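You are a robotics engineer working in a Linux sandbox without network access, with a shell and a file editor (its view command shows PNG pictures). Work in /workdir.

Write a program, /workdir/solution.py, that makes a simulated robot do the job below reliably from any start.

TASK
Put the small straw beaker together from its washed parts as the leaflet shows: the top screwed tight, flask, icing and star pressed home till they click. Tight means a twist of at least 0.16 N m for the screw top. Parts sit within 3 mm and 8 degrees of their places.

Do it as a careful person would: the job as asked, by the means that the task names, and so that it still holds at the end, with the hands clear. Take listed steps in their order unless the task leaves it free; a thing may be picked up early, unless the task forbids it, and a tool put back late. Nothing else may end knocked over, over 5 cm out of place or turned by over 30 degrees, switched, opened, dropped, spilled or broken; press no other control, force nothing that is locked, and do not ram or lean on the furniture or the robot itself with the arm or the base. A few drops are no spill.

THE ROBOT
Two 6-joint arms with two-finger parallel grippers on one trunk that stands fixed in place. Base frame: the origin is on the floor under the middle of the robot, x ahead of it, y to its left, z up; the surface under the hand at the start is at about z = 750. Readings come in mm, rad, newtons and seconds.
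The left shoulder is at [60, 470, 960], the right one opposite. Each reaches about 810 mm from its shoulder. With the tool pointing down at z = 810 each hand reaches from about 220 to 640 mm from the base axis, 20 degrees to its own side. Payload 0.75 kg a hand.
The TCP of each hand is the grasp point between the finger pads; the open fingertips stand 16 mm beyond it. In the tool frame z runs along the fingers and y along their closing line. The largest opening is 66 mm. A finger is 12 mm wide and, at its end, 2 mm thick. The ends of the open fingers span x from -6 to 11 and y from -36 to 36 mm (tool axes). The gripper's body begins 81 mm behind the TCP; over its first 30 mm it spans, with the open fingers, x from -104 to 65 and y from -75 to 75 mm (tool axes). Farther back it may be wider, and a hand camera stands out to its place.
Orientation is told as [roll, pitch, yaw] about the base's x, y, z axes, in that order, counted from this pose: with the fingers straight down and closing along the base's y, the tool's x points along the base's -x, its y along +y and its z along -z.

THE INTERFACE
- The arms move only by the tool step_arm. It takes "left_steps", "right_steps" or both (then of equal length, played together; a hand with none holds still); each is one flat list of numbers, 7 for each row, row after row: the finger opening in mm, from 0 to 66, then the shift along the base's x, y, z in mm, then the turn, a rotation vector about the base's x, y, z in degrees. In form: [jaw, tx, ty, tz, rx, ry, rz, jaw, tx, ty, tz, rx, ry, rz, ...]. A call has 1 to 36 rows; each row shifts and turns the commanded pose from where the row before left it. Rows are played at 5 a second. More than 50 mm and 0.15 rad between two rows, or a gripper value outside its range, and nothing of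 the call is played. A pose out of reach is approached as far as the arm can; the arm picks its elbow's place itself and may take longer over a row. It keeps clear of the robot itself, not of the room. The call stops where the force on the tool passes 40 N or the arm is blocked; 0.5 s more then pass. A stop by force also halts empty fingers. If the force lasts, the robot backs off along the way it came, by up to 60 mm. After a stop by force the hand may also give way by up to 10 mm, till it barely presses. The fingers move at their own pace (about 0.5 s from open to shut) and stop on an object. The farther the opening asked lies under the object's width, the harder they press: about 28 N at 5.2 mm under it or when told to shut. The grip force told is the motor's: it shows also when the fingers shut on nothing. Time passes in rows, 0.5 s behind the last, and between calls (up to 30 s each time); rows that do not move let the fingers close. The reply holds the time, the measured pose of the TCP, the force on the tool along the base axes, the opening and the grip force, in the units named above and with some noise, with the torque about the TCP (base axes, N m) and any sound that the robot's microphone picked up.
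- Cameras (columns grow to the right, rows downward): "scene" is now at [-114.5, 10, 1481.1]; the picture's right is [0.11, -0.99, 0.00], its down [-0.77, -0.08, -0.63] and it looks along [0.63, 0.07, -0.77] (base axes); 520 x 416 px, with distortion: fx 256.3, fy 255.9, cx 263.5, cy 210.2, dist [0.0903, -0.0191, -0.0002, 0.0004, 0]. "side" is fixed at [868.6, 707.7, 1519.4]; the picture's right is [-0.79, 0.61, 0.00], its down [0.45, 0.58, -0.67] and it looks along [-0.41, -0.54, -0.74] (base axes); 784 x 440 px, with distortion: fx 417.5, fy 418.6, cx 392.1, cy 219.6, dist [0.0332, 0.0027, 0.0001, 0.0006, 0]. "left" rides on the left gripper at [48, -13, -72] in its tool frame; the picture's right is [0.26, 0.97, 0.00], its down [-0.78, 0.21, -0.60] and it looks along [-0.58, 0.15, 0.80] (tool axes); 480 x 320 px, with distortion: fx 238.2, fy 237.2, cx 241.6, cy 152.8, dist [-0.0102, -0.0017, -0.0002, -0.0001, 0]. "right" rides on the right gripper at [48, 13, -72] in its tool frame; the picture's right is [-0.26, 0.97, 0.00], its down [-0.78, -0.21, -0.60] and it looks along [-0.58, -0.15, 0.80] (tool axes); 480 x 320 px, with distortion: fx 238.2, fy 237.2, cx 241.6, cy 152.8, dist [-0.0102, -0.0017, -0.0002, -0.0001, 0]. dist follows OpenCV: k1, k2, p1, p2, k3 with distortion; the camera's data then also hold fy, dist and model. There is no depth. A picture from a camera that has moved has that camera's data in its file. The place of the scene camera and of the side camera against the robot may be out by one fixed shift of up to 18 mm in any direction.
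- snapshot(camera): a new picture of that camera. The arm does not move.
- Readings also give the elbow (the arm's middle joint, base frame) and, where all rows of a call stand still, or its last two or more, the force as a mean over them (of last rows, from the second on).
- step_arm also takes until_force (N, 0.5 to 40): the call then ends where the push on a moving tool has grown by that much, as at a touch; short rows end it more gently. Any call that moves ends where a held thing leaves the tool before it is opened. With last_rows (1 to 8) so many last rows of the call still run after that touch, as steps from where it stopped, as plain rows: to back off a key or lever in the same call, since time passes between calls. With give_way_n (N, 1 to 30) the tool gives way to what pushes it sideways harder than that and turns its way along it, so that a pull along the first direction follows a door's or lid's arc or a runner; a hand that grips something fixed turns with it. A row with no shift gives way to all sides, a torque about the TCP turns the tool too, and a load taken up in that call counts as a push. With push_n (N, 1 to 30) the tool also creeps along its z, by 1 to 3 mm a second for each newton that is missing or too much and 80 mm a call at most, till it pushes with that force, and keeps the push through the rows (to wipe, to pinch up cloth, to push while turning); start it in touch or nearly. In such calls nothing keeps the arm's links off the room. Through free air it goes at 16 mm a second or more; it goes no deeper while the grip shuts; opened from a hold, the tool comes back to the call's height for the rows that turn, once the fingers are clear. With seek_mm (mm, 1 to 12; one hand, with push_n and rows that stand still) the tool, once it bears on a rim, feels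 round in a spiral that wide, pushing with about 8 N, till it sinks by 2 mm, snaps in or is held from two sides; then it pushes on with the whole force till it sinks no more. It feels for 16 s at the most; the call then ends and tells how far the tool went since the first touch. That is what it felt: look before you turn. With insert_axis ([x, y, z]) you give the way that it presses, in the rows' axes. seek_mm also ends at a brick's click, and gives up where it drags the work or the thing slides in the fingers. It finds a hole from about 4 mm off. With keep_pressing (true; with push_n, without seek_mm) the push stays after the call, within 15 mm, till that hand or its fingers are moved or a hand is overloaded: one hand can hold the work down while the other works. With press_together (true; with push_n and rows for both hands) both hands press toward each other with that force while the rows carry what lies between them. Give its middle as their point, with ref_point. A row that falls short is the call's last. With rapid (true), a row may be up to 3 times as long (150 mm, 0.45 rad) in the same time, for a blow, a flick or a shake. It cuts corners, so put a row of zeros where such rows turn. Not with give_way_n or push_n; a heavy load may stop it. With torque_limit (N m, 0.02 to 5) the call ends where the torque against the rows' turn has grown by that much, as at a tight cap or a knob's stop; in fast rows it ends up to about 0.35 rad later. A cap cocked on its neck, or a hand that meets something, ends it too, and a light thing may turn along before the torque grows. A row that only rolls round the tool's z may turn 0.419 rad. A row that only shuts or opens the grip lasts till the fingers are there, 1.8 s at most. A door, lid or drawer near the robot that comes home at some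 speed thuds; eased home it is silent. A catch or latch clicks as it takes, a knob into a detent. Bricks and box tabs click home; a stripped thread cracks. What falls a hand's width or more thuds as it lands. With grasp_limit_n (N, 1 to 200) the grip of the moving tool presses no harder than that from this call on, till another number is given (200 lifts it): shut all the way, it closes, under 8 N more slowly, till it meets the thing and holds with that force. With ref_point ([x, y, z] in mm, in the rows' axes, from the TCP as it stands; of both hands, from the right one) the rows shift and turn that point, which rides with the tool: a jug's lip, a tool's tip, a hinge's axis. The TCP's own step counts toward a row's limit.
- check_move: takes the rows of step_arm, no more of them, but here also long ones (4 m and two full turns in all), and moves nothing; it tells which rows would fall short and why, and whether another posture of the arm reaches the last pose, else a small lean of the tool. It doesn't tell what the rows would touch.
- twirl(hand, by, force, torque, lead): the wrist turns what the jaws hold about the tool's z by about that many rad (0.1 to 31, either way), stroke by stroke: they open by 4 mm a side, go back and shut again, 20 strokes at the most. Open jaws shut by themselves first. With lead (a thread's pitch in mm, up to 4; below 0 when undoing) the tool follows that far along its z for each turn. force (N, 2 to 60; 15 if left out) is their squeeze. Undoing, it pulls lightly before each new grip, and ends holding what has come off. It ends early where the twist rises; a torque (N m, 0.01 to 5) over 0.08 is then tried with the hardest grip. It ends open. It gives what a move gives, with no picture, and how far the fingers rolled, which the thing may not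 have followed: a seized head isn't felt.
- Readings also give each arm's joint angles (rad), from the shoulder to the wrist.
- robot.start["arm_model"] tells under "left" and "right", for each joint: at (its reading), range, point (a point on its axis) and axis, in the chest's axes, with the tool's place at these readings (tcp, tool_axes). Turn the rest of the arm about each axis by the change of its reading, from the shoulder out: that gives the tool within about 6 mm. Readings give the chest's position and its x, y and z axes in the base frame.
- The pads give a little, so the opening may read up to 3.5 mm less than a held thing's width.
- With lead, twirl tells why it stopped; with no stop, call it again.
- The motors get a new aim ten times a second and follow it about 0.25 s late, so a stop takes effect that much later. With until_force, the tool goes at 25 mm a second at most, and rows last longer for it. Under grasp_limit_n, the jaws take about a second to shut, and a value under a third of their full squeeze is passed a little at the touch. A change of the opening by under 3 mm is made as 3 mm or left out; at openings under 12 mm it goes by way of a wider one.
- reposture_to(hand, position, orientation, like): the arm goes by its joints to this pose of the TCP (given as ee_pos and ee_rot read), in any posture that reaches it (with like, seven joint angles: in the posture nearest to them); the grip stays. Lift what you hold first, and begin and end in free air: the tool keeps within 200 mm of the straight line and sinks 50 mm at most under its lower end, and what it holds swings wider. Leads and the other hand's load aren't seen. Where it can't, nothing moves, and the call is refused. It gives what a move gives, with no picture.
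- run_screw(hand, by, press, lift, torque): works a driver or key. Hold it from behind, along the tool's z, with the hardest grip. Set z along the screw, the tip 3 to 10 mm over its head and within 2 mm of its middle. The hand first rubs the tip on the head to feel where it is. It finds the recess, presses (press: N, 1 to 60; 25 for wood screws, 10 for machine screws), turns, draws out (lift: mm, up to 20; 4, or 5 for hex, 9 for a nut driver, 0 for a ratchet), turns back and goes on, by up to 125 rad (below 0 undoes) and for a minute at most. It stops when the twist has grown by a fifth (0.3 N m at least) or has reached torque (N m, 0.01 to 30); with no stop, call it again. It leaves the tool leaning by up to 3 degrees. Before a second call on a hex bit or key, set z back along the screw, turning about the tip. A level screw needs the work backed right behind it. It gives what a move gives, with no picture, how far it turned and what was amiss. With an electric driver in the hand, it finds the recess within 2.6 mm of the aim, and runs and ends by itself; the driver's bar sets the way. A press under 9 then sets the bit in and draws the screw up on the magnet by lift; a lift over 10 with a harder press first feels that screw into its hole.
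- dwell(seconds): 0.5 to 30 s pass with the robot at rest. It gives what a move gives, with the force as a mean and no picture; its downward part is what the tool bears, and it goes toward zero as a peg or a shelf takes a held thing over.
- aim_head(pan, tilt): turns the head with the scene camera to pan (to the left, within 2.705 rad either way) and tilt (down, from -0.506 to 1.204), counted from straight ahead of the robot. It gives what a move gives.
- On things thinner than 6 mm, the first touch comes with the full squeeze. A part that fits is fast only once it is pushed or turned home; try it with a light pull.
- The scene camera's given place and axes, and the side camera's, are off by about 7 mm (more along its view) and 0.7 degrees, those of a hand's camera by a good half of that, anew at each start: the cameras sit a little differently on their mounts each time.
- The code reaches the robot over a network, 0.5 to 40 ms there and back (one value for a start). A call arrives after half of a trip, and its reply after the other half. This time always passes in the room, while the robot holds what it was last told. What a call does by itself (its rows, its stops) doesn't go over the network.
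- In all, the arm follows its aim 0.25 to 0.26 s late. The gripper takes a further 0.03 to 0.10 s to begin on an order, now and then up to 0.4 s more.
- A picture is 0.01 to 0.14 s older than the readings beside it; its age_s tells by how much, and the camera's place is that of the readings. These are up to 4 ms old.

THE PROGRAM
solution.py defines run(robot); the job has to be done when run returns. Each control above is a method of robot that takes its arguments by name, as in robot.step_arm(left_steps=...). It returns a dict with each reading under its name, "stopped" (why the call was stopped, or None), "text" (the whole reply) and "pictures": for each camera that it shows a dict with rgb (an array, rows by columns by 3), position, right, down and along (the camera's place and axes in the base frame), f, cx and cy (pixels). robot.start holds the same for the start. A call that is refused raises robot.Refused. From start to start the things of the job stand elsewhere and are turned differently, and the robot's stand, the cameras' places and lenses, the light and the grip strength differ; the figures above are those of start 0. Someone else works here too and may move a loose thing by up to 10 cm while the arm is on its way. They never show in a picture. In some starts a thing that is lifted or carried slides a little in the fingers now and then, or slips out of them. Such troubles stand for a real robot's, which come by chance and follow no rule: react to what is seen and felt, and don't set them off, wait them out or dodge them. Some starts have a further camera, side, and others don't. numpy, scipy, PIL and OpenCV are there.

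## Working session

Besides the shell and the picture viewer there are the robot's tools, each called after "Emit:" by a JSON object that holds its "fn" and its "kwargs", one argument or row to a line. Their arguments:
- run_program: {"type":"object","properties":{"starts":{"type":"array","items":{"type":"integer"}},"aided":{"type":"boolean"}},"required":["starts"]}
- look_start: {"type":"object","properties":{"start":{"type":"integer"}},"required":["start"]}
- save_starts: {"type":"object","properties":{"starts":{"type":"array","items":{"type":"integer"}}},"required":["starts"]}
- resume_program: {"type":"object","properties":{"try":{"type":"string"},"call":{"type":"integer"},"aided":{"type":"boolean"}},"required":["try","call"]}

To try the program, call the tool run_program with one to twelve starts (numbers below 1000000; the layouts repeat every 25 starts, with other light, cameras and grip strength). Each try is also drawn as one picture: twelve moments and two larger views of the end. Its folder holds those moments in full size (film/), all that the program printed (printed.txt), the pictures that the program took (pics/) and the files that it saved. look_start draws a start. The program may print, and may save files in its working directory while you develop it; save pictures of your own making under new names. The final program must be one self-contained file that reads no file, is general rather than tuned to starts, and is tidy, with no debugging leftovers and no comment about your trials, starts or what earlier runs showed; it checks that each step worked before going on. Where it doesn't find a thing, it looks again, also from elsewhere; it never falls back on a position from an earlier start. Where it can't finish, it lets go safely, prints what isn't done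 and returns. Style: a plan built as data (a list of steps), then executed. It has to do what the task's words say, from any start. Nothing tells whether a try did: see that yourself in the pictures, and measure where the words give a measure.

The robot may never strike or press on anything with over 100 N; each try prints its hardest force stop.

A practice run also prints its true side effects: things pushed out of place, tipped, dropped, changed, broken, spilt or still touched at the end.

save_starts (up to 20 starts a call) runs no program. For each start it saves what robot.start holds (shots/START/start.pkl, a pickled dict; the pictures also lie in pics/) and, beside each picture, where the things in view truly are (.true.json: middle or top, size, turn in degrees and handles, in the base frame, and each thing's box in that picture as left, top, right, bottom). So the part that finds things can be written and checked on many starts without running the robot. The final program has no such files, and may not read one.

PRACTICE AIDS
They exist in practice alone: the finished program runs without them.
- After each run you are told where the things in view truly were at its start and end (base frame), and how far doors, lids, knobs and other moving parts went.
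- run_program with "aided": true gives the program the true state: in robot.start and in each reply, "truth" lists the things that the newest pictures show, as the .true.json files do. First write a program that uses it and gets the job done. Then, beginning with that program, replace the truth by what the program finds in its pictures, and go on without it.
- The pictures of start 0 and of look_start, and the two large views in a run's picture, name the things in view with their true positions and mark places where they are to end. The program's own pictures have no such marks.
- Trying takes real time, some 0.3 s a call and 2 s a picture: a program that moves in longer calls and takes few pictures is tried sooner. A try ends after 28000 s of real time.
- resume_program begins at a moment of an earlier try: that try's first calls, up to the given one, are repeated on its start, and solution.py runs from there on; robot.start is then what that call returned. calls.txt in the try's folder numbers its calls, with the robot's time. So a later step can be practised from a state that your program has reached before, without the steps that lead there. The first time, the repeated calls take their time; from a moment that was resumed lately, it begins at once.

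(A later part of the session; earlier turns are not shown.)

```bash
cd /workdir; sed -n 1,500p src/g_job.py
```

```text
# ---------------------------------------------------------------- the plan


@dataclass
class Step:
    """A part goes down onto another one, or onto the table.

    gate is its height over that one where the two meet, within how well it has to be aimed there, seat
    where it ends, leeway how much higher it may be seen, slides how far over the seat the fingers leave it.
    It has to point along the in_line parts. One that overhangs may tip over a brink, that far from the axis,
    till the next part holds it down.
    """
    part: str
    onto: str = None
    gate: float = 0.0
    within: float = 0.45
    seat: float = 0.0
    leeway: float = 2.0
    slides: float = 0.0
    finish: str = None
    in_line: tuple = ()
    brink: float = 0.0


@dataclass
class Alignment:
    """A part that is free to swing round the beaker's axis is checked against others, and brought in line with them."""
    part: str
    in_line: tuple


PLAN = [
    Step("boot", leeway=6),
    Step("flask", "boot", gate=35.3, within=0.8, seat=5, finish="click"),
    Step("band", "flask", gate=108, seat=30.3, slides=70),
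    Step("collar", "flask", gate=133, seat=110),
    Step("sieve", "flask", gate=134, within=0.6, seat=38.8, slides=13),
    Step("seal", "sieve", gate=101, seat=97.6, leeway=1.3, slides=2, finish="square"),
    Step("top", "seal", gate=4.8, within=0.6, seat=-18.4, slides=6, finish="screw"),
    Step("straw", "top", gate=39, seat=-67.5),
    Step("loop", "top", gate=39, seat=27.4, in_line=("collar",), brink=27),
    Step("icing", "straw", gate=125, seat=100, finish="click"),
    Step("star", "straw", gate=139, seat=119, finish="click", in_line=("loop",)),
    Alignment("loop", ("star",)),
    Alignment("collar", ("loop", "star")),
]
ATTEMPTS = 7


# ---------------------------------------------------------------- the table and what is on it

SURVEY = {  # x, y, z of the hand, and the heading and lean of its fingers in degrees
    "left": [(360, 140, 980, -60, 30), (240, 220, 1020, -20, 0), (470, 220, 980, 40, 30), (510, 300, 1020, 60, 0),
             (510, 540, 1020, -60, 0), (240, 620, 1020, -20, 0)],
    "right": [(280, -60, 1020, 80, 0), (440, -140, 1020, -40, 0), (480, -140, 980, 40, 30), (510, -300, 1020, 60, 0),
              (240, -460, 980, 80, 30), (300, -360, 990, -10, 15)]}
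STANDING = (6, 6, 1.0, 0.7 * DEG, 0.7 * DEG, 0.1 * DEG)
SEATED = (0.6, 0.6, 0.4, 0.2 * DEG, 0.2 * DEG, 4 * DEG)
FRESH = (3, 3, 4, 3 * DEG, 3 * DEG, 6 * DEG)
LESS_SURE = (7, 7, 7, 3, 3, 3)


def around(point, radius):
    return np.maximum(point[:2] - radius, WHOLE_TABLE[0]), np.minimum(point[:2] + radius, WHOLE_TABLE[1])


def reaches(spots):
    """How far the spots are from the nearer shoulder, and from the farther one."""
    return np.sort([np.linalg.norm((spots - SHOULDER[hand])[:, :2], axis=1) for hand in HANDS], axis=0)


def steadied(body, before):
    """The body's pose; a round one is spun back about its axis to how it was taken to lie before."""
    pose = body.pose
    if body.part.symmetry:
        return pose
    return frame(pose[:3, 3], swing(before[:3, 2], pose[:3, 2]) @ before[:3, :3])


class Bench:
    """Knows where the things are, looks at them and gets the arms about between them."""

    def __init__(self, robot):
        self.rig = Rig(robot)
        self.arms = list(self.rig.arms.values())
        self.things, self.last_seen, self.built = {}, {}, {}
        self.rounds = itertools.count()

    def other(self, arm):
        return self.rig.arms[OTHER[arm.hand]]

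    def free_arms(self):
        return [arm for arm in self.arms if arm.held is None and not arm.steadying]

    def clouds(self, *without):
        return [apply(body.pose, body.part.cloud) for name, body in self.things.items() if name not in without]

    def lose(self, name):
        self.last_seen[name] = self.things.pop(name).pose

    def park(self, arm):
        self.travel(arm, PARKED[arm.hand])

    def make_way(self, arm, *goals):
        """Parks the other arm if it is near any of the arm's goals."""
        other = self.other(arm)
        room = Room([other.cloud()])
        if other in self.free_arms() and min(room.gap(arm, goal, OPEN, arm.load) for goal in goals) < 18:
            self.park(other)

    def travel(self, arm, goal):
        if strain(goal) == np.inf:
            raise Setback(f"the {arm.hand} arm cannot reach there")
        if arm.astray:
            arm.settle()
        other, parking = self.other(arm), goal is PARKED[arm.hand]
        if not parking:
            self.make_way(arm, goal)
        path = arm.route(goal, Room([*self.clouds(), other.cloud()]))
        if path is None and other in self.free_arms() and not parking:
            self.park(other)
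            path = arm.route(goal, Room([*self.clouds(), other.cloud()]))
        if path is None:
            raise Setback(f"the {arm.hand} arm finds no free way")
        arm.follow([joints - JOINT_SAG for joints in path], pace=40 if arm.held is None else 30, rest=2)

    def look_round(self):
        """Views of the whole table; each further round takes them from somewhat different places."""
        varied = next(self.rounds)
        views, random = [], np.random.default_rng(varied)
        for arm in self.free_arms():
            arm.jaw = OPEN
            for station in SURVEY[arm.hand]:
                for attempt in range(30):
                    x, y, z, yaw, lean = station + random.normal(size=5) * [40, 40, 15, 35, 8] * (varied + attempt > 0)
                    joints = arm.solve(frame((x, y, z), tool_rotation(yaw * DEG, lean * DEG)))
                    if strain(joints) < np.inf and z > 960 and Room(self.clouds()).gap(arm, joints, OPEN) > 24:
                        self.travel(arm, joints)
                        views.append(self.rig.view(arm.hand))
                        break
        return views

    def look_at(self, arm, point, elevation, distances=(180, 220, 270, 330), keep_clear=()):
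        """Two views of a point, from different sides."""
        views, arm.jaw = [], OPEN
        if self.other(arm) in self.free_arms() and np.linalg.norm(self.other(arm).pose[:3, 3] - point) < 220:
            self.park(self.other(arm))
        room = Room([*self.clouds(), self.other(arm).cloud(), *keep_clear])
        for joints in two_vantages(arm, point, room, elevation, distances):
            self.travel(arm, joints)
            views.append(self.rig.view(arm.hand))
            views[-1].spread *= LESS_SURE
        return views

    def glance(self, arm):
        """A view from each hand as it stands; the given one's is the surer."""
        views = [self.rig.view(each.hand) for each in (arm, self.other(arm))]
        views[1].spread *= LESS_SURE
        return views

    def nearest_free_arm(self, point):
        return min(self.free_arms(), key=lambda arm: np.linalg.norm(SHOULDER[arm.hand] - point))

    def survey(self):
        """Looks over the whole table, finds the things and calibrates the arms on them."""
        for arm in self.arms:
            arm.settle()
        views = []
        for _ in range(3):
            views += self.look_round()
            self.things = find_things(views)
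            if len(self.things) == len(PARTS):
                break

    def board_at(self, pose):
        """The board and what lies on it, as they are once it has been moved to that pose."""
        board = inverse(self.things["board"].pose)
        poses = {name: board @ body.pose for name, body in self.things.items() if name not in self.built}
        return {name: Body(PARTS[name], pose @ own) for name, own in poses.items() if (np.abs(own[:2, 3]) < BOARD_HALF).all()}

    def follow_board(self, views):
        """Notes where the loose board has got to, if the views show that."""
        board, others = self.things.get("board"), self.things.values()
        still = fitted(views, board.anew(RACKED), others, (5, 3, 2)) if board else 1
        if still > 0.7:
            return
        guesses = [Body(board.part, shifted(board.pose, 12 * way)) for way in (0 * X, X, -X, Y, -Y)]
        guesses += filter(None, [len(views) > 2 and still < 0.3 and locate_board(views)])
        merits = [fitted(views, guess, others) - min(np.linalg.norm(guess.centre - board.centre) / 200, 0.1) for guess in guesses]
        if max(merits) > max(still + 0.06, 0.5):
            self.things.update(self.board_at(guesses[np.argmax(merits)].pose))
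            note(f"  board moved from {board.centre.round()} to {self.things['board'].centre.round()} true {DBG['truth'].get('board', {}).get('centre')}")  #dbg

    def identify(self, views, name, area):
        """Looks for a loose or racked part in the views, and notes where it is."""
        self.follow_board(views)
        racked = name in ON_BOARD and "board" in self.things and locate_racked(views, name, self.things)
        body = racked or locate(views, PARTS[name], self.things, area)
        if body:
            self.things[name] = body
        return body

    def look_for(self, name):
        """Looks for a part round where it was last, and then all over the table; tells whether it was found."""
        views = []
        if name in self.last_seen:
            point = apply(self.last_seen[name], PARTS[name].mesh.centre) * [1, 1, 0] + (TABLE + 20) * Z
            views = self.look_at(self.nearest_free_arm(point), point, 60, (280, 330, 380))
            if views and self.identify(views, name, around(point, 190)):
                return True
        for _ in range(2):
            views += self.look_round()
            if self.identify(views, name, WHOLE_TABLE):
                return True
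        return False

    def measure(self, views, bodies):
        matches = refine(views, bodies, [*self.things.values(), *(arm.held for arm in self.arms if arm.held)])
        sketch(self, views, matches, bodies)  #dbg
        return matches

    def measure_beaker(self, views, *fresh):
        """Measures the beaker as a whole, with parts just put on it and whatever the hands hold; again if it has shifted.

        Gives the share of the outline that was borne out for the beaker and for each of the parts.
        """
        before, held = dict(self.things), [arm.held for arm in self.arms]
        for _ in range(3):
            shift = (self.things["boot"].pose - before["boot"].pose)[:3, 3] * [1, 1, 0]
            self.things.update({name: Body(PARTS[name], shifted(before[name].pose, shift)) for name in (*self.built, *fresh)})
            for arm, body in zip(self.arms, held):
                arm.held = body and body.anew(HELD)
            seen = self.fit_beaker(views, fresh)
            if np.linalg.norm(self.things["boot"].x[:2]) < 3:
                break
        return seen

    def fit_beaker(self, views, fresh):
        before = self.things["boot"].pose
        for view in views:
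            view.x[:] = 0
        boot = Body(PARTS["boot"], frame(before[:3, 3] * [1, 1, 0] + TABLE * Z), STANDING)
        stand = inverse(frame(before[:3, 3], swing(Z, before[:3, 2])))
        for name in fresh:
            self.things[name] = Body(PARTS[name], stand @ self.things[name].pose, FRESH, base=boot)
        for name, height in self.built.items():
            seat = frame(height * Z, turn(heading(self.things[name].pose[:, 0]) * Z))
            self.things[name] = Body(PARTS[name], seat, SEATED, base=boot)
        self.things["boot"] = boot
        beaker = [self.things[name] for name in self.built]
        others = [*(arm.held for arm in self.arms if arm.held), *(self.things[name] for name in fresh)]
        matches = self.measure(views, [*others, *beaker])
        return {"beaker": support(matches, *beaker or others),
                **{body.part.name: support(matches, body) for body in [*beaker, *others]}}

    def trace_beaker(self, views):
        """Searches the views for the beaker within a hand's width of where it stood; tells whether it is there."""
        before, random = dict(self.things), np.random.default_rng(0)
        foot = before["boot"].pose[:3, 3] * [1, 1, 0] + TABLE * Z
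        known = {name: body for name, body in before.items() if name not in self.built}
        known.update({arm.hand: arm.held for arm in self.arms if arm.held})
        terms = []
        for name in [name for name in ("boot", "flask", "band", "collar", "top", "icing") if name in self.built]:
            points = random.permutation(apply(before[name].pose, PARTS[name].sparse) - foot)[:40]
            terms.append(([Evidence(view, PARTS[name], known.values()) for view in views], points, np.ones(len(points))))
        boot = locate(views, PARTS["boot"], known, around(foot, 130)) if len(terms) == 1 else None
        stand = boot.pose if boot else sweep(terms, (*(foot[:2] - 130), -np.pi / 2), (*(foot[:2] + 130), np.pi / 2))
        self.things.update({name: Body(PARTS[name], stand @ frame(-foot) @ before[name].pose) for name in self.built})
        agreed = self.measure_beaker(views)["beaker"]
        note(f"  traced beaker to {self.things['boot'].pose[:3, 3].round()} from {foot.round()} {agreed:.2f}")  #dbg
        if agreed < 0.5:
            self.things = before
        return agreed >= 0.5

    def check_beaker(self, views, least=0.45):
        """Measures the beaker; if it is not where it was, looks for it farther afield and has the step taken anew."""
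        before, held = dict(self.things), [arm.held for arm in self.arms]
        seen = self.measure_beaker(views)
        if seen["beaker"] >= least:
            return seen
        self.things, point = before, before["boot"].pose[:3, 3] + 50 * Z
        for arm, body in zip(self.arms, held):
            arm.held = body
        found = self.trace_beaker(views)
        for arm in self.free_arms():
            found = found or self.trace_beaker(self.look_at(arm, point, 40, (300, 350, 400)))
        for arm, body in zip(self.arms, held):
            arm.held = body
        raise Setback("the beaker has been moved" if found else "the beaker is not seen standing")

    def look_before(self, arm, name):
        """Measures the part before the hand, or looks for it nearby; gives it, or None if it is not in view."""
        views, seen = [self.rig.view(arm.hand)], self.things[name].anew(LOOSE)
        agreed = support(self.measure(views, [seen]), seen)
        unmoved = agreed > 0.38 and np.linalg.norm(seen.x[:2]) < 4
        if not (unmoved and name in ON_BOARD):
            self.follow_board(views)
        if unmoved or agreed > 0.55:
            self.things[name] = Body(seen.part, steadied(seen, seen.home))
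            return seen
        self.lose(name)
        return self.identify(views, name, around(seen.centre, 130))

    def look_in_hand(self, arm, views=()):
        """Measures how the part sits in the fingers, where it may have swivelled, slid or given way."""
        views, held, pad = views or [self.rig.view(arm.hand)], arm.held, arm.hold.grip.pad
        squashes = {held.x[6], 0.08, 0.16, 0.24} if held.part.soft else {0}
        best = (-1, None)
        slips = itertools.product(range(-36, 37, 12), (0, 5, -4))
        for swivel, slide in sorted(slips, key=lambda slip: abs(slip[0]) + 2 * abs(slip[1])):
            moved = frame(pad + slide * Z, turn(swivel * DEG * Y)) @ frame(-pad) @ held.pose
            for squash in squashes:
                guess = Body(held.part, moved, HELD, arm.hand, squash)
                best = max(best, (support(refine(views, [guess], []), guess), guess), key=lambda pair: pair[0])
            if best[0] > 0.75:
                break
        arm.held = best[1].anew(HELD)
        if support(self.measure(views, [arm.held]), arm.held) < 0.3:
            arm.held = held
            if abs(arm.posture.width - arm.hold.grip.width) > 6 or arm.posture.width < 1:
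                raise Slip(f"the {held.part.name} is not in the fingers", arm)

    def free_spots(self, name, room, xs, ys):
        """Points on the table with their distances from other things, where that is more than room."""
        spots = np.array([(x, y, TABLE) for x in range(*xs, 10) for y in range(*ys, 10)])
        gaps = cKDTree(Room(self.clouds(name)).points[:, :2]).query(spots[:, :2])[0]
        return spots[gaps > room], gaps[gaps > room]

    def building_spots(self):
        """Free spots that both hands reach, best first, as (cost, point)."""
        spots, gaps = self.free_spots("boot", 46, (300, 460), (-160, 220))
        near, far = reaches(spots)
        costs = (np.maximum(100 - gaps, 0) / 18) ** 2 + (np.maximum(far - 530, 0) / 28) ** 2
        return [(costs[k], spots[k]) for k in np.argsort(costs) if near[k] < 550]

    def spare_poses(self, part):
        """The ways to lay a part on a free spot: to the left, in the middle, to the right, or where both hands reach."""
        spots, gaps = self.free_spots(part.name, part.mesh.radius + 15, (300, 560), (-300, 560))
        cramped = np.maximum(part.mesh.radius + 70 - gaps, 0)
        costs = [8 * cramped + np.linalg.norm(spots[:, :2] - (400, 280 * side), axis=1) for side in (1, 0, -1)]
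        costs.append(cramped + reaches(spots)[1])
        return [shifted(resting(part, tilt, yaw * DEG, 0), spots[k]) for k in {cost.argmin() for cost in costs if len(cost)}
                for tilt in part.rests for yaw in range(0, 360, 30)]


# ---------------------------------------------------------------- handling the parts

HOVER = 16.0
PINCH, SLIDE, SEAL_BORE = 4.7, 1.0, 16.9
HOPS = 4
SCREWING_HEIGHT, PITCH, TIGHT = 30.0, 3.0, 0.28
STROKES, ROLL_RANGE = 7, 2.65
STEADYING = [Grip(height, 52, 12, 40) for height in (80, 86)]
AWKWARD = 14.0
BOARD_DRAW = 30.0
COCKED = 17 * DEG
IN_LINE, LONGEST_SWING = 4.5 * DEG, 14 * DEG


class Job(Bench):
    """Carries out the steps of the plan."""

    def __init__(self, robot):
        super().__init__(robot)
        self.tight, self.presses, self.board_drawn, self.setback = False, 0, False, None

    def places(self, step):
        """The poses that the step's part may end in, with their costs, and how high it has to come in."""
        if step.onto is None:
            return [(cost, frame(spot, turn(yaw * DEG * Z))) for cost, spot in self.building_spots()[:3]
                    for yaw in range(0, 360, 20)], 40
        onto = self.things[step.onto].pose
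        seat = apply(onto, step.gate * Z) + (step.seat + step.slides - step.gate) * Z
        peak = max(apply(self.things[name].pose, PARTS[name].mesh.vertices)[:, 2].max() for name in self.built)
        if step.part == "collar":
            yaws = [(abs(off) / 8, (line + off) * DEG) for line in (0, 180) for off in (0, -15, 15, -30, 30)]
        elif step.in_line:
            yaws = [(0, heading(self.things[step.in_line[0]].pose[:, 0]) + flip) for flip in (0, np.pi)]
            yaws = [(0, yaw + dbg_yaw(step)) for _, yaw in yaws]  #dbg
        else:
            yaws = [(0, yaw * DEG) for yaw in range(0, 360, 10)]
        return [(cost, frame(seat, turn(yaw * Z))) for cost, yaw in yaws], peak - seat[2] + HOVER

    def stopovers(self, name, places=None, rise=0):
        """Poses on the table from which a part can be taken again, to one of the places if given, with what that costs."""
        part, others = PARTS[name], self.clouds(name)
        placing = placer(part, places, rise, others) if places else lambda arm, hold: (0, None)
        moves = [(best_grasp(self.arms, Body(part, pose), part.grips, others, placing), pose) for pose in self.spare_poses(part)]
        return [(move.cost, pose) for move, pose in moves if move]

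    def shift(self, name, stopovers, *without, brushing=0.0):
        """The best grasp that takes a part to one of the stopovers, or None; brushing counts the things that much less tall."""
        body = self.things[name]
        others = [cloud - brushing * (cloud - TABLE) * Z for cloud in self.clouds(name, *without)]
        grips = [*body.part.grips, *body.part.shifting]
        move = best_grasp(self.arms, body, grips, others, placer(body.part, stopovers, 30, others), upright=0)
        return move and replace(move, stopovers=stopovers)

    def draw_board_aside(self, step, stopovers):
        """Once in the job, slides the board a little by its post if that lets a hand at the step's part; tells whether it did."""
        if "board" not in self.things or self.board_drawn:
            return False
        before, board = dict(self.things), self.things["board"]
        move = best_grasp(self.arms, board, board.part.shifting, self.clouds("board"), upright=0)
        for angle in (180, 135, 225, 90, 270, 0) if move else ():
            way = turn(angle * DEG * Z) @ X
            moved = self.board_at(shifted(board.pose, BOARD_DRAW * way))
            self.things.update(moved)
            cloud = apply(moved["board"].pose, board.part.cloud)
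            helps = Room(self.clouds(*moved)).tree.query(cloud)[0].min() > 8 and self.shift(step.part, stopovers)
            self.things.update(before)
            if helps:
                break
        else:
            return False
        arm, self.board_drawn = move.arm, True
        note(f"pick board {arm.hand} cost {move.cost:.1f} lean {move.hold.lean} way {way.round(1)}")  #dbg
        arm.jaw = OPEN
        self.travel(arm, arm.solve(backed_off(board.pose @ inverse(move.hold.pose), 60)))
        self.follow_board([self.rig.view(arm.hand)])
        self.close_on(arm, self.things["board"].pose @ inverse(move.hold.pose), move)
        held = inverse(arm.pose) @ self.things["board"].pose
        arm.glide(shifted(arm.pose, BOARD_DRAW * way), way, move.hold.grip.pad, within=3, pace=6, feel=15)
        drawn = (arm.pose @ held - self.things["board"].pose)[:3, 3] * [1, 1, 0]
        self.things.update(self.board_at(shifted(self.things["board"].pose, drawn)))
        arm.set_jaw(OPEN)
        arm.back_away()
        self.follow_board(self.glance(arm))
        return True

    def choose_move(self, step):
        """The grasp for the step's part: straight to its place or, failing a good one, to a better lie on the table.

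        If there is neither, a part or the board is got out of its way, or at last a grasp with less room to spare is taken.
        """
        body, others = self.things[step.part], self.clouds(step.part)
        places, rise = self.places(step)
        move = best_grasp(self.arms, body, body.part.grips, others, placer(body.part, places, rise, others))
        if move and move.cost < AWKWARD:
            return move
        stopovers = self.stopovers(step.part, places, rise)
        detour = self.shift(step.part, stopovers)
        if detour or move:
            return detour if move is None or detour and detour.cost < move.cost - 2 else move
        loose = [name for name, thing in self.things.items() if thing.part.grips and name not in (step.part, *self.built)]
        for name in sorted(loose, key=lambda name: np.linalg.norm(self.things[name].centre - body.centre))[:3]:
            if self.shift(step.part, stopovers, name):
                away = [(cost, pose) for cost, pose in self.stopovers(name) if np.linalg.norm(pose[:3, 3] - body.centre) > 220]
                move = self.shift(name, away)
                if move:
                    return move
        if self.draw_board_aside(step, stopovers):
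            return self.choose_move(step)
        for brushing in (0.08, 0.16):
            move = self.shift(step.part, stopovers, brushing=brushing)
            if move:
                return move
        self.lose(step.part)
        raise Setback(f"no hand can take the {step.part} to its place")

    def approach(self, step):
        """Brings a hand before the part to be taken next and measures it there; gives the move and the pose to shut in."""
        for _ in range(4):
            move = self.choose_move(step)
            arm, name = move.arm, move.part.name
            before = self.things[name].pose
            tool = before @ inverse(move.hold.pose)
            note(f"pick {name} {arm.hand} cost {move.cost:.1f} direct {not move.stopovers} lean {move.hold.lean} open {move.opening} tool z {tool[:3, 2].round(2)} q {np.degrees(arm.solve(tool)).round()}")  #dbg
            self.make_way(arm, arm.solve(tool))
            arm.jaw = OPEN
            self.travel(arm, arm.solve(backed_off(tool, 60)))
            seen = self.look_before(arm, name)
            if seen:
                now = steadied(seen, before) @ inverse(move.hold.pose)
                if np.linalg.norm((now - tool)[:3, 3]) < 15 and np.linalg.norm(twist_between(tool, now)) < 0.25:
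                    return move, now
            elif not self.look_for(name):
                break
        raise Setback(f"the {step.part} is not found where it was seen")

    def close_on(self, arm, tool, move):
        """Goes the last stretch to a grasp and shuts the fingers."""
        grip, way = move.hold.grip, way_in(tool)
        arm.jaw = move.opening
        arm.glide(backed_off(tool, grip.depth + 14), way, grip.pad, within=0.9)
        if arm.glide(tool, way, grip.pad, within=1.2, pace=6) > 3:
            raise Setback("the fingers met something on their way")
        arm.set_jaw(0, grip.squeeze)
        note(f" shut {arm.posture.width} force {self.rig.reading[arm.hand + '_gripper_force']} at {arm.miss(tool, grip.pad, way)[:2]}")  #dbg
        if not max(0.65 * grip.width - 2, 0.8) < arm.posture.width < grip.width + 6:
            raise Setback("the fingers missed")

    def widen_gap(self, arm, astride, pad):
        """Pushes the seal against its peg from behind, which doubles the gap on the other side."""
        arm.jaw = 49
        arm.glide(shifted(astride, 9 * Z), -Z, pad, within=1.2)
        arm.glide(astride, -Z, pad, within=1.5, pace=5)
        arm.glide(shifted(astride, 6.6 * astride[:3, 1]), astride[:3, 1], pad, within=1.5, pace=3, feel=3)
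```

```bash
cd /workdir; sed -n 500,990p src/g_job.py
```

```text
        arm.glide(shifted(astride, 6.6 * astride[:3, 1]), astride[:3, 1], pad, within=1.5, pace=3, feel=3)
        peek(self, arm.hand, 'pushed')  #dbg
        arm.set_jaw(57)
        arm.glide(shifted(arm.pose, 11 * Z), Z, pad, within=3, pace=8)

    def slide_into_gap(self, arm, goal, pad):
        """Sets the inner fingertip down on the peg's edge and slides it outward till it sinks; tells whether it did."""
        outward = unit(goal[:3, 1] * [1, 1, 0])
        landing = shifted(goal, -SLIDE * outward)
        arm.glide(shifted(landing, 4.5 * Z), -Z, pad, within=0.6, pace=2)
        arm.glide(landing, -Z, pad, within=1.2, pace=1.5, feel=3.5)
        for pulls in range(16):
            ahead, aside, _ = arm.miss(goal, pad, -Z)
            note(f"   slide ahead {ahead:.1f} out {-aside @ outward:.1f} side {np.cross(aside, outward)[2]:.1f} push {arm.force[2] - arm.drag:.1f} pull {arm.force @ outward:.1f}")  #dbg
            if ahead < 0.7 or aside @ outward < -2:
                break
            arm.nudge(pad, 1.2 * outward - 0.5 * Z * (arm.force[2] < arm.drag + 1.5))
        arm.nudge(pad, -0.5 * pulls * outward)
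        for _ in range(4):
            ahead, aside, _ = arm.miss(goal, pad, -Z)
            note(f"   sink ahead {ahead:.1f} out {-aside @ outward:.1f} side {np.cross(aside, outward)[2]:.1f} push {arm.force[2] - arm.drag:.1f} pull {arm.force @ outward:.1f}")  #dbg
            if ahead < 0.3:
                break
            arm.nudge(pad, -0.8 * Z)
        return ahead < 1.0

    def pinch(self, arm, tool, move):
        """Takes the seal by the top of its wall, with the corner of one fingertip inside it."""
        grip, outward, first = move.hold.grip, tool[:3, 1], self.things["seal"].centre
        deep = shifted(tool, -PINCH * Z)
        if first[2] > TABLE + ON_BOARD["seal"][2, 3] - 4:
            self.widen_gap(arm, shifted(deep, -grip.closing * outward), grip.pad)
        arm.jaw = 9
        for _ in range(2):
            arm.glide(shifted(deep, self.things["seal"].centre - first + 7 * Z), -Z, grip.pad, within=1.2)
            seen = self.things["seal"].anew(LOOSE)
            if support(self.measure([self.rig.view(arm.hand)], [seen]), seen) < 0.4:
                break
            self.things["seal"] = Body(seen.part, steadied(seen, seen.home))
            goal = shifted(deep, seen.centre - first + (arm.posture.width / 2 + SEAL_BORE - grip.closing) * outward)
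            sunk = self.slide_into_gap(arm, goal, grip.pad)
            note(f" pinch attempt {arm.miss(goal, grip.pad, -Z)[0]:.1f} out {-arm.miss(goal, grip.pad, -Z)[1] @ outward:.1f} w {arm.posture.width}"); peek(self, arm.hand, 'pinch')  #dbg
            if sunk:
                arm.set_jaw(0)
                note(f" pinched {arm.posture.width} at {arm.miss(goal, grip.pad, -Z)[:2]}")  #dbg
                break
            arm.glide(shifted(goal, 9 * Z), Z, grip.pad, within=2, pace=4)
        if not 1 < arm.posture.width < 5:
            raise Setback("the fingers missed")

    def pick(self, step):
        """Takes up the step's part, or one that is in its way; gives the move."""
        move, tool = self.approach(step)
        arm, part = move.arm, move.part
        (self.pinch if part.name == "seal" else self.close_on)(arm, tool, move)
        arm.held, arm.hold = Body(part, inverse(arm.pose) @ self.things.pop(part.name).pose, HELD, arm.hand), move.hold
        self.lift(arm)
        self.rig.clicks = self.presses = 0
        self.look_in_hand(arm)
        return move

    def lift(self, arm):
        """Raises the held part straight up till it is off whatever it stands on or in; slowly if that is the beaker."""
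        own, others = apply(arm.held_pose, arm.held.part.cloud), Room(self.clouds()).points
        within = cKDTree(own[:, :2]).query(others[:, :2], distance_upper_bound=8)[0] < 8
        height = np.clip(others[within, 2].max(initial=0) - own[:, 2].min() + 9, 14, 130)
        if self.built and np.linalg.norm((arm.held_pose - self.things["boot"].pose)[:2, 3]) < 8:
            arm.glide(shifted(arm.pose, height * Z), Z, arm.held.pose[:3, 3], within=1.5, pace=3, feel=18)
        else:
            arm.glide(shifted(arm.pose, height * Z), Z, arm.hold.grip.pad, within=4, pace=10, feel=18)
        arm.follow([arm.raised(arm.aim, 30)], pace=15, rest=1)

    def choose_place(self, arm, places, rise):
        hold = Hold(arm.hold.grip, arm.held.pose)
        return best_place(arm, arm.held.part, hold, places, rise, Room(self.clouds()), -2)[1]

    def set_down(self, arm, places=()):
        """Puts what the hand holds on the table: in the best of the places, or else anywhere free."""
        place = self.choose_place(arm, places, 30)
        if place is None:
            place = self.choose_place(arm, [(0, pose) for pose in self.spare_poses(arm.held.part)], 30)
        if place is None:
            raise Setback(f"the {arm.held.part.name} cannot be laid down as it is held")
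        self.travel(arm, arm.solve(shifted(place, 45 * Z) @ inverse(arm.held.pose)))
        self.look_in_hand(arm)
        arm.glide(shifted(place, -1.5 * Z) @ inverse(arm.held.pose), -Z, arm.hold.grip.pad, within=3, pace=12, feel=5)
        self.let_go(arm)

    def let_go(self, arm, slides=0.0):
        """Opens the fingers where the part is and backs away from it."""
        body = Body(arm.held.part, shifted(arm.held_pose, -slides * Z))
        self.things[body.part.name], arm.held = body, None
        extras = (5,) if arm.hold.grip.corner else (5, 8, 14, 24)
        arm.set_jaw(best_opening(arm, arm.joints, arm.hold.grip.width, Room(self.clouds()), extras)[0])
        arm.back_away()

    def line_up(self, arm, step):
        """Measures the held part and the beaker together, from two sides with the free hand's camera."""
        onto = self.things[step.onto].pose
        lowered = arm.cloud() - (arm.held_pose[2, 3] - onto[2, 3] - step.seat - step.slides) * Z
        views = self.look_at(self.other(arm), apply(onto, step.gate * Z) + 8 * Z, 26, keep_clear=[lowered])
        views.append(self.rig.view(arm.hand))
        held, seen = arm.held, self.check_beaker(views)
        for chosen in (views[-1:], views[:-1]):
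            if seen[step.part] < 0.55:
                arm.held = held
                self.look_in_hand(arm, chosen)
                seen = self.measure_beaker(views)
        if seen[step.part] < 0.4:
            self.set_down(arm)
            raise Setback(f"the {step.part} could not be made out in the fingers")

    def work_down(self, arm, seated):
        """Lowers a part that is through its gate; where it catches, eases it up and tries a little to the side."""
        foot, aside = arm.held.pose[:3, 3], np.zeros(3)
        for hop in range(HOPS):
            left = arm.glide(shifted(seated, aside - Z), -Z, foot, within=2.5, pace=3.5, feel=3.5)
            note(f" hop attempt {hop}: {left:.1f}")  #dbg
            if left < 6 or hop == HOPS - 1:
                return
            peek(self, self.other(arm).hand, 'hop')  #dbg
            aside, drag = turn(2.4 * hop * Z) @ X, arm.drag
            arm.glide(shifted(seated, aside + (left + 1.5) * Z), Z, foot, within=1.2, pace=2)
            arm.way, arm.drag = -Z, drag

    def insert(self, arm, step):
        """Brings the held part over the beaker and lowers it to its seat; gives the tool's pose for that."""
        places, rise = self.places(step)
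        for over in (14, 0):
            place = self.choose_place(arm, places, rise + over - 14)
            if place is not None:
                break
        else:
            self.set_down(arm, self.stopovers(step.part, places, rise))
            raise Setback(f"the {step.part} sat too badly in the fingers")
        self.travel(arm, arm.solve(shifted(place, (rise + over + 1) * Z) @ inverse(arm.held.pose)))
        arm.glide(shifted(place, rise * Z) @ inverse(arm.held.pose), -Z, arm.held.pose[:3, 3], within=2)
        for _ in range(4):
            self.line_up(arm, step)
            places, rise = self.places(step)
            place = min((pose for _, pose in places), key=lambda pose: angle_between(pose[:3, 0], place[:3, 0]))
            if not step.in_line:
                place = frame(place[:3, 3], swing(arm.held_pose[:3, 2], Z) @ arm.held_pose[:3, :3])
            foot, seated = arm.held.pose[:3, 3], place @ inverse(arm.held.pose)
            gate = apply(self.things[step.onto].pose, step.gate * Z)[2]
            if arm.hold.grip.closing:
                seated = shifted(seated, max(gate + 1.5 - apply(seated, hand_corners(0))[:, 2].min(), 0) * Z)
            travel = max(gate - apply(seated, foot)[2], 0)
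            seated = shifted(seated, dbg_offset(step))  #dbg
            arm.glide(shifted(seated, (travel + 3) * Z), -Z, foot, within=step.within, pace=10)
            arm.glide(shifted(seated, max(travel - 4, 0) * Z), -Z, foot, within=0.7 if step.slides else 1.5, pace=2, feel=5)
            left = arm.miss(seated, foot, -Z)[0]
            note(f" {step.part} attempt: {left:.1f} of {travel:.1f} left; {arm.miss(seated, foot, -Z)[1].round(1)}")  #dbg
            if left < max(travel - 2.5, 2):
                if travel > 8:
                    self.work_down(arm, seated)
                return seated
            peek(self, self.other(arm).hand, 'in')  #dbg
            arm.glide(shifted(seated, (rise + 10) * Z), Z, foot, within=3, pace=8, feel=20)
            arm.glide(shifted(seated, rise * Z), -Z, foot, within=2)
        self.set_down(arm)
        raise Setback(f"the {step.part} did not go onto the {step.onto}")

    def put_on(self, step):
        """Gets the step's part from wherever it is into its place, and lets go of it."""
        arm = next((arm for arm in self.arms if arm.held), None)
        if arm and arm.held.part.name != step.part:
            self.set_down(arm)
            raise Setback("another part was still in the hand")
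        for _ in range(4):
            if not (arm and arm.held):
                move = self.pick(step)
                arm = move.arm
                if move.stopovers:
                    self.set_down(arm, move.stopovers)
        if arm.held is None:
            raise Setback(f"the {step.part} still lies badly")
        if step.onto is None:
            self.set_down(arm, self.places(step)[0])
            return self.inspect(step, [self.rig.view(arm.hand)])
        seated = self.insert(arm, step)
        if step.finish == "click":
            arm.press(seated, arm.held.pose[:3, 3], 26)
        self.let_go(arm, step.slides if step.finish != "screw" else 0)
        return self.inspect(step, self.glance(arm))

    # ---- checking and finishing

    def out_of_line(self, step):
        """How far the part is turned from each of those that it has to be in line with."""
        own, *others = (heading(self.things[name].pose[:, 0]) for name in (step.part, *step.in_line))
        turned = wrap(own - np.array(others), np.pi)
        turned = turned - dbg_yaw(step)  #dbg
        return turned

    def misfit(self, step):
        """How far the part is over its seat and off its axis, and by how many degrees it leans and is turned."""
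        own = self.things[step.part].pose
        onto = self.things[step.onto].pose if step.onto else frame(own[:3, 3] * [1, 1, 0] + TABLE * Z)
        pose = inverse(onto) @ own
        level = min(step.gate - step.seat, PARTS[step.part].mesh.vertices[:, 2].max())
        off, turned = np.hypot(*apply(pose, level * Z)[:2]), np.abs(self.out_of_line(step)).max(initial=0)
        return pose[2, 3] - step.seat, off, angle_between(pose[:3, 2], Z) / DEG, turned / DEG

    def threaded(self, step):
        """Whether the part is on the beaker's axis, if perhaps not yet all the way down."""
        if step.part not in self.things:
            return False
        high, off, lean, turned = self.misfit(step)
        if step.onto is None:
            spots, own = self.building_spots(), self.things[step.part].pose[:3, 3]
            return lean < 5 and any(cost < spots[0][0] + 0.5 and np.linalg.norm(spot - own) < 14 for cost, spot in spots)
        scope = 1.7 if step.finish == "square" else 1
        return -7 < high < step.gate - step.seat + 2 and off < 4.5 * scope and lean < 14 * scope and turned < 30

    def felt_home(self, step):
        """Whether the part has been heard to click or felt to be tight."""
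        return {"click": self.rig.clicks > 0, "screw": self.tight}.get(step.finish, False)

    def seated(self, step):
        """Whether the part is seen on its seat; the more surely it was pressed there, the more is put down to the cameras."""
        high, off, lean, _ = self.misfit(step)
        leeway = step.leeway * (1 + 0.35 * (2 if self.felt_home(step) else min(self.presses, 2)))
        level = lean < 5 or step.brink > 0
        return self.threaded(step) and high - step.brink * np.sin(lean * DEG) < leeway and off < 1.3 * leeway and level

    def inspect(self, step, views):
        """Measures where the step's part is on the beaker; looks closer and longer if it is not plainly seated."""
        before = dict(self.things)
        seen = self.measure_beaker(views, step.part)
        note(f"misfit {step.part} {np.round(self.misfit(step), 1)} support {seen[step.part]:.2f}")  #dbg
        unscrewed = step.finish == "screw" and not self.tight
        if seen[step.part] < 0.55 or not (self.threaded(step) if unscrewed else self.seated(step)):
            self.things = before
            self.lose(step.part)
            if not self.find_on_beaker(step):
                raise Setback(f"the {step.part} is not seen on the beaker")

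    def find_on_beaker(self, step):
        """Looks for a part at all heights over its seat, and for a flat one also cocked; tells whether it was found."""
        def seat():
            point = apply(self.things[step.onto].pose, step.seat * Z) if step.onto else last[:3, 3]
            return frame(point, turn(heading(last[:, 0]) * Z))

        part, last, tried = PARTS[step.part], self.last_seen.get(step.part, np.eye(4)), []
        heights, tall = np.arange(0, step.gate - step.seat + 6, 8), part.mesh.vertices[:, 2].max()
        leans = [0 * X, Y, -Y, X, -X] if tall < 6 else [0 * X]
        point, clouds = apply(seat(), tall * Z), [apply(seat(), part.sparse + high * Z) for high in heights]
        views = self.look_at(self.nearest_free_arm(point), point, 26, keep_clear=clouds)
        if step.onto:
            self.check_beaker(views, 0.3)
        before, lowest = self.things, seat()
        for lean, high in itertools.product(leans, heights):
            self.things = {**before, step.part: Body(part, lowest @ frame(high * Z, turn(COCKED * lean)))}
            agreed = self.measure_beaker(views, step.part)[step.part]
            tried.append((agreed + 0.08 * (self.presses > 0 and self.seated(step)), self.things))
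            if tried[-1][0] > 0.7:
                break
        agreed, things = max(tried, key=lambda entry: entry[0])
        self.things = things; note(f"misfit {step.part} {np.round(self.misfit(step), 1)} closer look {agreed:.2f}")  #dbg
        self.things = things if agreed > 0.4 else before
        return agreed > 0.4

    def search(self, step):
        """Finds a lost part again: on the beaker first if it was lost over it, and else on the table first."""
        ways = [lambda: self.look_for(step.part), lambda: step.onto and self.find_on_beaker(step)]
        if step.onto and np.linalg.norm((self.last_seen.get(step.part, 0) - self.things[step.onto].pose)[:2, 3]) < 30:
            ways.reverse()
        if not any(way() for way in ways):
            raise Setback(f"the {step.part} is nowhere to be seen")

    def press_home(self, step):
        """Presses the part down with the fingertips, set on it either side of its axis."""
        body = self.things[step.part]
        crown = body.part.crown
        move = best_grasp(self.arms, body, [crown], self.clouds(step.part))
        if move is None:
            raise Setback(f"no hand can press on the {step.part}")
        arm, upright = move.arm, frame(rotation=swing(body.pose[:3, 2], Z) @ body.pose[:3, :3])
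        arm.jaw = OPEN
        self.travel(arm, arm.solve(shifted(body.pose @ inverse(move.hold.pose), 45 * Z)))
        self.measure_beaker(self.glance(arm), step.part)
        tool = shifted(upright, self.things[step.part].pose[:3, 3]) @ inverse(move.hold.pose)
        seated = shifted(tool, -(self.misfit(step)[0] + 3) * Z)
        arm.jaw = crown.width
        arm.glide(shifted(tool, 14 * Z), -Z, crown.pad, within=1)
        arm.glide(shifted(seated, -2 * Z), -Z, crown.pad, within=1.2, pace=5)
        arm.press(seated, crown.pad, 30 if step.finish == "click" else min(5 + 7 * self.presses, 20))
        self.presses += 1
        arm.glide(shifted(tool, 20 * Z), Z, crown.pad, within=3, pace=8, feel=20)
        arm.jaw = OPEN
        arm.follow([arm.raised(arm.aim, 35)], pace=15, rest=2)
        return arm

    def square_up(self, step):
        """Shuts the fingers round the seal and the flange under it, one way and across, to centre the one on the other."""
        seat = apply(self.things[step.onto].pose, step.seat * Z)
        arm, first = min(itertools.product(self.arms, np.arange(0, 360, 15) * DEG), key=lambda way: sum(
            strain(way[0].solve(frame(seat + 40 * Z, tool_rotation(way[1] + across)))) for across in (0, np.pi / 2)))
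        for yaw in (first, first + np.pi / 2):
            rotation = tool_rotation(yaw)
            arm.jaw = OPEN
            self.travel(arm, arm.solve(frame(seat + 55 * Z, rotation)))
            self.measure_beaker(self.glance(arm), step.part)
            seat = apply(self.things[step.onto].pose, step.seat * Z)
            tool = frame(seat - rotation @ [FINGER_MIDDLE, 0, FINGER_TIP - 3], rotation)
            arm.jaw = 60
            arm.glide(shifted(tool, 12 * Z), -Z, within=1.5)
            arm.glide(tool, -Z, within=1.2, pace=5)
            arm.set_jaw(0, 6)
            peek(self, OTHER[arm.hand], 'sq'); note(f"square {arm.posture.width}")  #dbg
            arm.set_jaw(54)
            arm.back_away()
        self.things[step.part] = Body(PARTS[step.part], frame(seat))
        self.presses += 1
        return arm

    def stroke(self, arm, step):
        """Takes a new grip on the top and turns it as far as the wrist goes or till it is tight; tells whether it is."""
        with contextlib.suppress(Shortfall):
            arm.follow([np.r_[arm.aim[:5], ROLL_RANGE * SIDE[arm.hand]]], rest=1)
        friction = np.mean([arm.roll(0.04) for _ in range(5)][1:])
        self.measure_beaker(self.glance(arm), step.part)
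        tool = frame(apply(self.things[step.part].pose, SCREWING_HEIGHT * Z), swing(arm.pose[:3, 2], -Z) @ arm.pose[:3, :3])
        arm.glide(shifted(tool, 20 * Z), -Z, within=0.8)
        if arm.glide(tool, -Z, within=0.7, pace=6) > 6:
            raise Setback("the fingers met something on their way")
        arm.set_jaw(0)
        if abs(arm.posture.width - PARTS[step.part].grips[0].width) > 4:
            raise Setback("the fingers missed")
        arm.nudge(np.zeros(3), np.zeros(3), push=-2 * Z)
        twists, tight = [0.7 * TIGHT], False
        longest = 0.085 if self.misfit(step)[0] > 1.1 * PITCH else 0.04
        with contextlib.suppress(Shortfall):
            while not tight and arm.aim[5] * SIDE[arm.hand] > -ROLL_RANGE:
                twists.append(arm.roll(min((TIGHT + 0.06 - twists[-1]) / 4, longest), PITCH) - friction)
                tight = twists[-1] > TIGHT or min(twists[-14:]) > 0.75 * TIGHT
        note(f"twirled {tight} friction {friction:.2f} w {arm.posture.width} miss {arm.miss(tool, np.zeros(3), -Z)[0]:.1f} {arm.miss(tool, np.zeros(3), -Z)[1].round(1)} F {arm.force} twists {' '.join(f'{100 * t:.0f}' for t in twists)}"); peek(self, OTHER[arm.hand], 'screw'); note(f"  top {DBG['truth'].get('top')} collar {DBG['truth'].get('collar', {}).get('yaw')} flask {DBG['truth'].get('flask', {}).get('yaw')}")  #dbg
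        arm.set_jaw(OPEN)
        arm.glide(shifted(arm.pose, 30 * Z), Z, within=3, pace=8, feel=20)
        return tight

    def screw(self, step):
        """One hand steadies the flask while the other, upright over the top, turns it till it is tight in two grips running."""
        top, flask = self.things[step.part], self.things["flask"]
        options = []
        for turner in self.arms:
            tools = [frame(apply(top.pose, SCREWING_HEIGHT * Z), tool_rotation(yaw * DEG)) for yaw in range(0, 360, 10)]
            tool = min(tools, key=lambda tool: strain(turner.solve(tool)))
            if strain(turner.solve(shifted(tool, 50 * Z))) < np.inf:
                sweep = [turner.cloud(turner.solve(tool) + roll * np.eye(6)[5]) for roll in np.linspace(-3, 3, 9)]
                move = best_grasp([self.other(turner)], flask, STEADYING, [*self.clouds("flask"), *sweep])
                if move:
                    options.append((move.cost + strain(turner.solve(tool)), turner, tool, move))
        if not options:
            raise Setback("the hands cannot get at the top and the flask together")
        _, turner, tool, move = min(options, key=lambda option: option[0])
        holder = move.arm
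        note(f"screw {turner.hand} holder cost {move.cost:.1f} z {(flask.pose @ inverse(move.hold.pose))[:3, 2].round(2)} open {move.opening}")  #dbg
        turner.jaw = holder.jaw = OPEN
        self.travel(holder, holder.solve(backed_off(flask.pose @ inverse(move.hold.pose), 70)))
        holder.steadying = True
        self.travel(turner, turner.solve(shifted(tool, 50 * Z)))
        self.measure_beaker(self.glance(holder), step.part)
        self.close_on(holder, steadied(self.things["flask"], flask.pose) @ inverse(move.hold.pose), move)
        strokes = (self.stroke(turner, step) for _ in range(STROKES))
        self.tight = any(first and second for first, second in itertools.pairwise(strokes))
        turner.back_away()
        holder.set_jaw(OPEN)
        holder.steadying = False
        holder.back_away()
        return turner

    def look_over(self, step):
        """Measures the finished beaker from two sides, wherever the step's part may have swung to."""
        point, part = self.things["top"].centre, PARTS[step.part]
        views = self.look_at(self.nearest_free_arm(point), point, 40, (220, 270, 330))
        self.check_beaker(views)
        guesses = [Body(part, self.things[step.part].pose @ frame(rotation=turn(angle * Z)), SEATED)
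                   for angle in np.arange(0, part.symmetry - 0.1, 15 * DEG)]
        self.things[step.part] = max(guesses, key=lambda guess: fitted(views, guess, self.things.values()))
        if self.measure_beaker(views)[step.part] < 0.4:
            raise Setback(f"the {step.part} is not seen on the beaker")
        note(f"misfit line {step.part} {(self.out_of_line(step) / DEG).round(1)} " + " ".join(f"{n} {heading(self.things[n].pose[:, 0]) / DEG:.1f}/{DBG['truth'].get(n, {}).get('yaw')}" for n in ('collar', 'loop', 'star')))  #dbg

    def swing_round(self, step):
        """Shuts the fingers gently where the part's end belongs, which swings it round to there."""
        def wanted():
            angle = np.clip(-self.out_of_line(step).mean(), -LONGEST_SWING, LONGEST_SWING)
            return self.things[step.part].pose @ frame(rotation=turn(angle * Z))

        def opened(arm, hold):
            tool = wanted() @ inverse(hold.pose)
            gap = min(room.gap(arm, arm.solve(backed_off(tool, distance)), OPEN) for distance in (0, 20, 60))
            return 8 / gap if gap > 1.5 else np.inf, None

        part, room = PARTS[step.part], Room(self.clouds())
        move = best_grasp(self.arms, Body(part, wanted()), part.ends, self.clouds(step.part), opened, upright=0)
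        if move is None:
            raise Setback(f"no hand can turn the {step.part}")
        arm = move.arm
        note(f"pick swing {step.part} {arm.hand} cost {move.cost:.1f} lean {move.hold.lean} spin {move.hold.spin} at {move.hold.grip.height} {move.hold.grip.aside}")  #dbg
        arm.jaw = move.opening = OPEN
        self.travel(arm, arm.solve(backed_off(wanted() @ inverse(move.hold.pose), 60)))
        self.measure_beaker(self.glance(arm))
        pose = wanted()
        self.close_on(arm, pose @ inverse(move.hold.pose), move)
        peek(self, OTHER[arm.hand], 'swing'); peek(self, arm.hand, 'swing')  #dbg
        self.things[step.part] = Body(part, pose)
        arm.set_jaw(OPEN)
        arm.back_away()

    def align(self, step):
        """One go at an alignment; ends with the part seen in line."""
        self.look_over(step)
        if np.abs(self.out_of_line(step)).max() > IN_LINE:
            self.swing_round(step)
            self.look_over(step)
        if np.abs(self.out_of_line(step)).max() > IN_LINE:
            raise Setback(f"the {step.part} is out of line")

    def done(self, step):
        return self.seated(step) and (step.finish not in ("click", "screw") or self.felt_home(step) or self.presses > 2)

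    def carry_out(self, step):
        """One go at a step, from wherever its part is now; ends with the part checked in its place."""
        if not self.things:
            self.survey()
            save_state(self, "surveyed")  #dbg
        if step.part not in self.things and not any(arm.held for arm in self.arms):
            self.search(step)
        if not self.threaded(step) or self.presses > 2 and not self.seated(step):
            self.put_on(step)
        if self.threaded(step) and not self.done(step) and step.onto:
            arm = {"screw": self.screw, "square": self.square_up}.get(step.finish, self.press_home)(step)
            self.inspect(step, self.glance(arm))
        if not self.done(step):
            raise Setback(f"the {step.part} is not home")
        if step.finish == "click" and not self.rig.clicks:
            print(f"{step.part}: it is pressed down to its seat, but no click was heard")
        self.built[step.part] = self.built.get(step.onto, 0) + step.seat

    def recover(self, setback):
        """Gets the hands out of whatever they were in the middle of."""
        for arm in self.arms:
            arm.steadying = False
            if arm.held and (isinstance(setback, Slip) and setback.arm is arm or arm.posture.width < 0.8):
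                self.last_seen[arm.held.part.name] = arm.held_pose
                arm.held = None
        for arm in sorted(self.arms, key=lambda arm: arm.pose[2, 2]):
            if Room(self.clouds()).gap(arm, arm.joints, arm.posture.width, arm.load) < 15:
                if arm.held:
                    self.lift(arm)
                else:
                    arm.set_jaw(min(arm.posture.width + 12, OPEN))
                    arm.back_away()
            arm.settle()

    def achieve(self, step):
        """Takes the step, again if need be; tells whether it was done."""
        for _ in range(ATTEMPTS):
            try:
                if self.setback:
                    setback, self.setback = self.setback, None
                    self.recover(setback)
                (self.align if isinstance(step, Alignment) else self.carry_out)(step)
                return True
            except (Setback, np.linalg.LinAlgError) as setback:
                print(f"{step.part}: {setback}")
                note(f"SETBACK {step.part}: {setback}"); save_state(self, f"setback{DBG['calls']}")  #dbg
                self.setback = setback
        return False

    def withdraw(self):
        """Lays down whatever is still held and takes the hands away."""
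        for arm in self.arms:
            try:
                if arm.held:
                    self.set_down(arm)
                arm.jaw = arm.jaw if arm.held else OPEN
                self.park(arm)
            except Setback as setback:
                print(f"the {arm.hand} hand stays where it is: {setback}")


def run(robot):
    job = Job(robot)
    left = list(itertools.dropwhile(job.achieve, PLAN))
    job.withdraw()
    names = [f"{'lining up' if isinstance(step, Alignment) else 'fitting'} the {step.part}" for step in left]
    print("Not done: " + ", ".join(names) if left else "The beaker is put together.")
```

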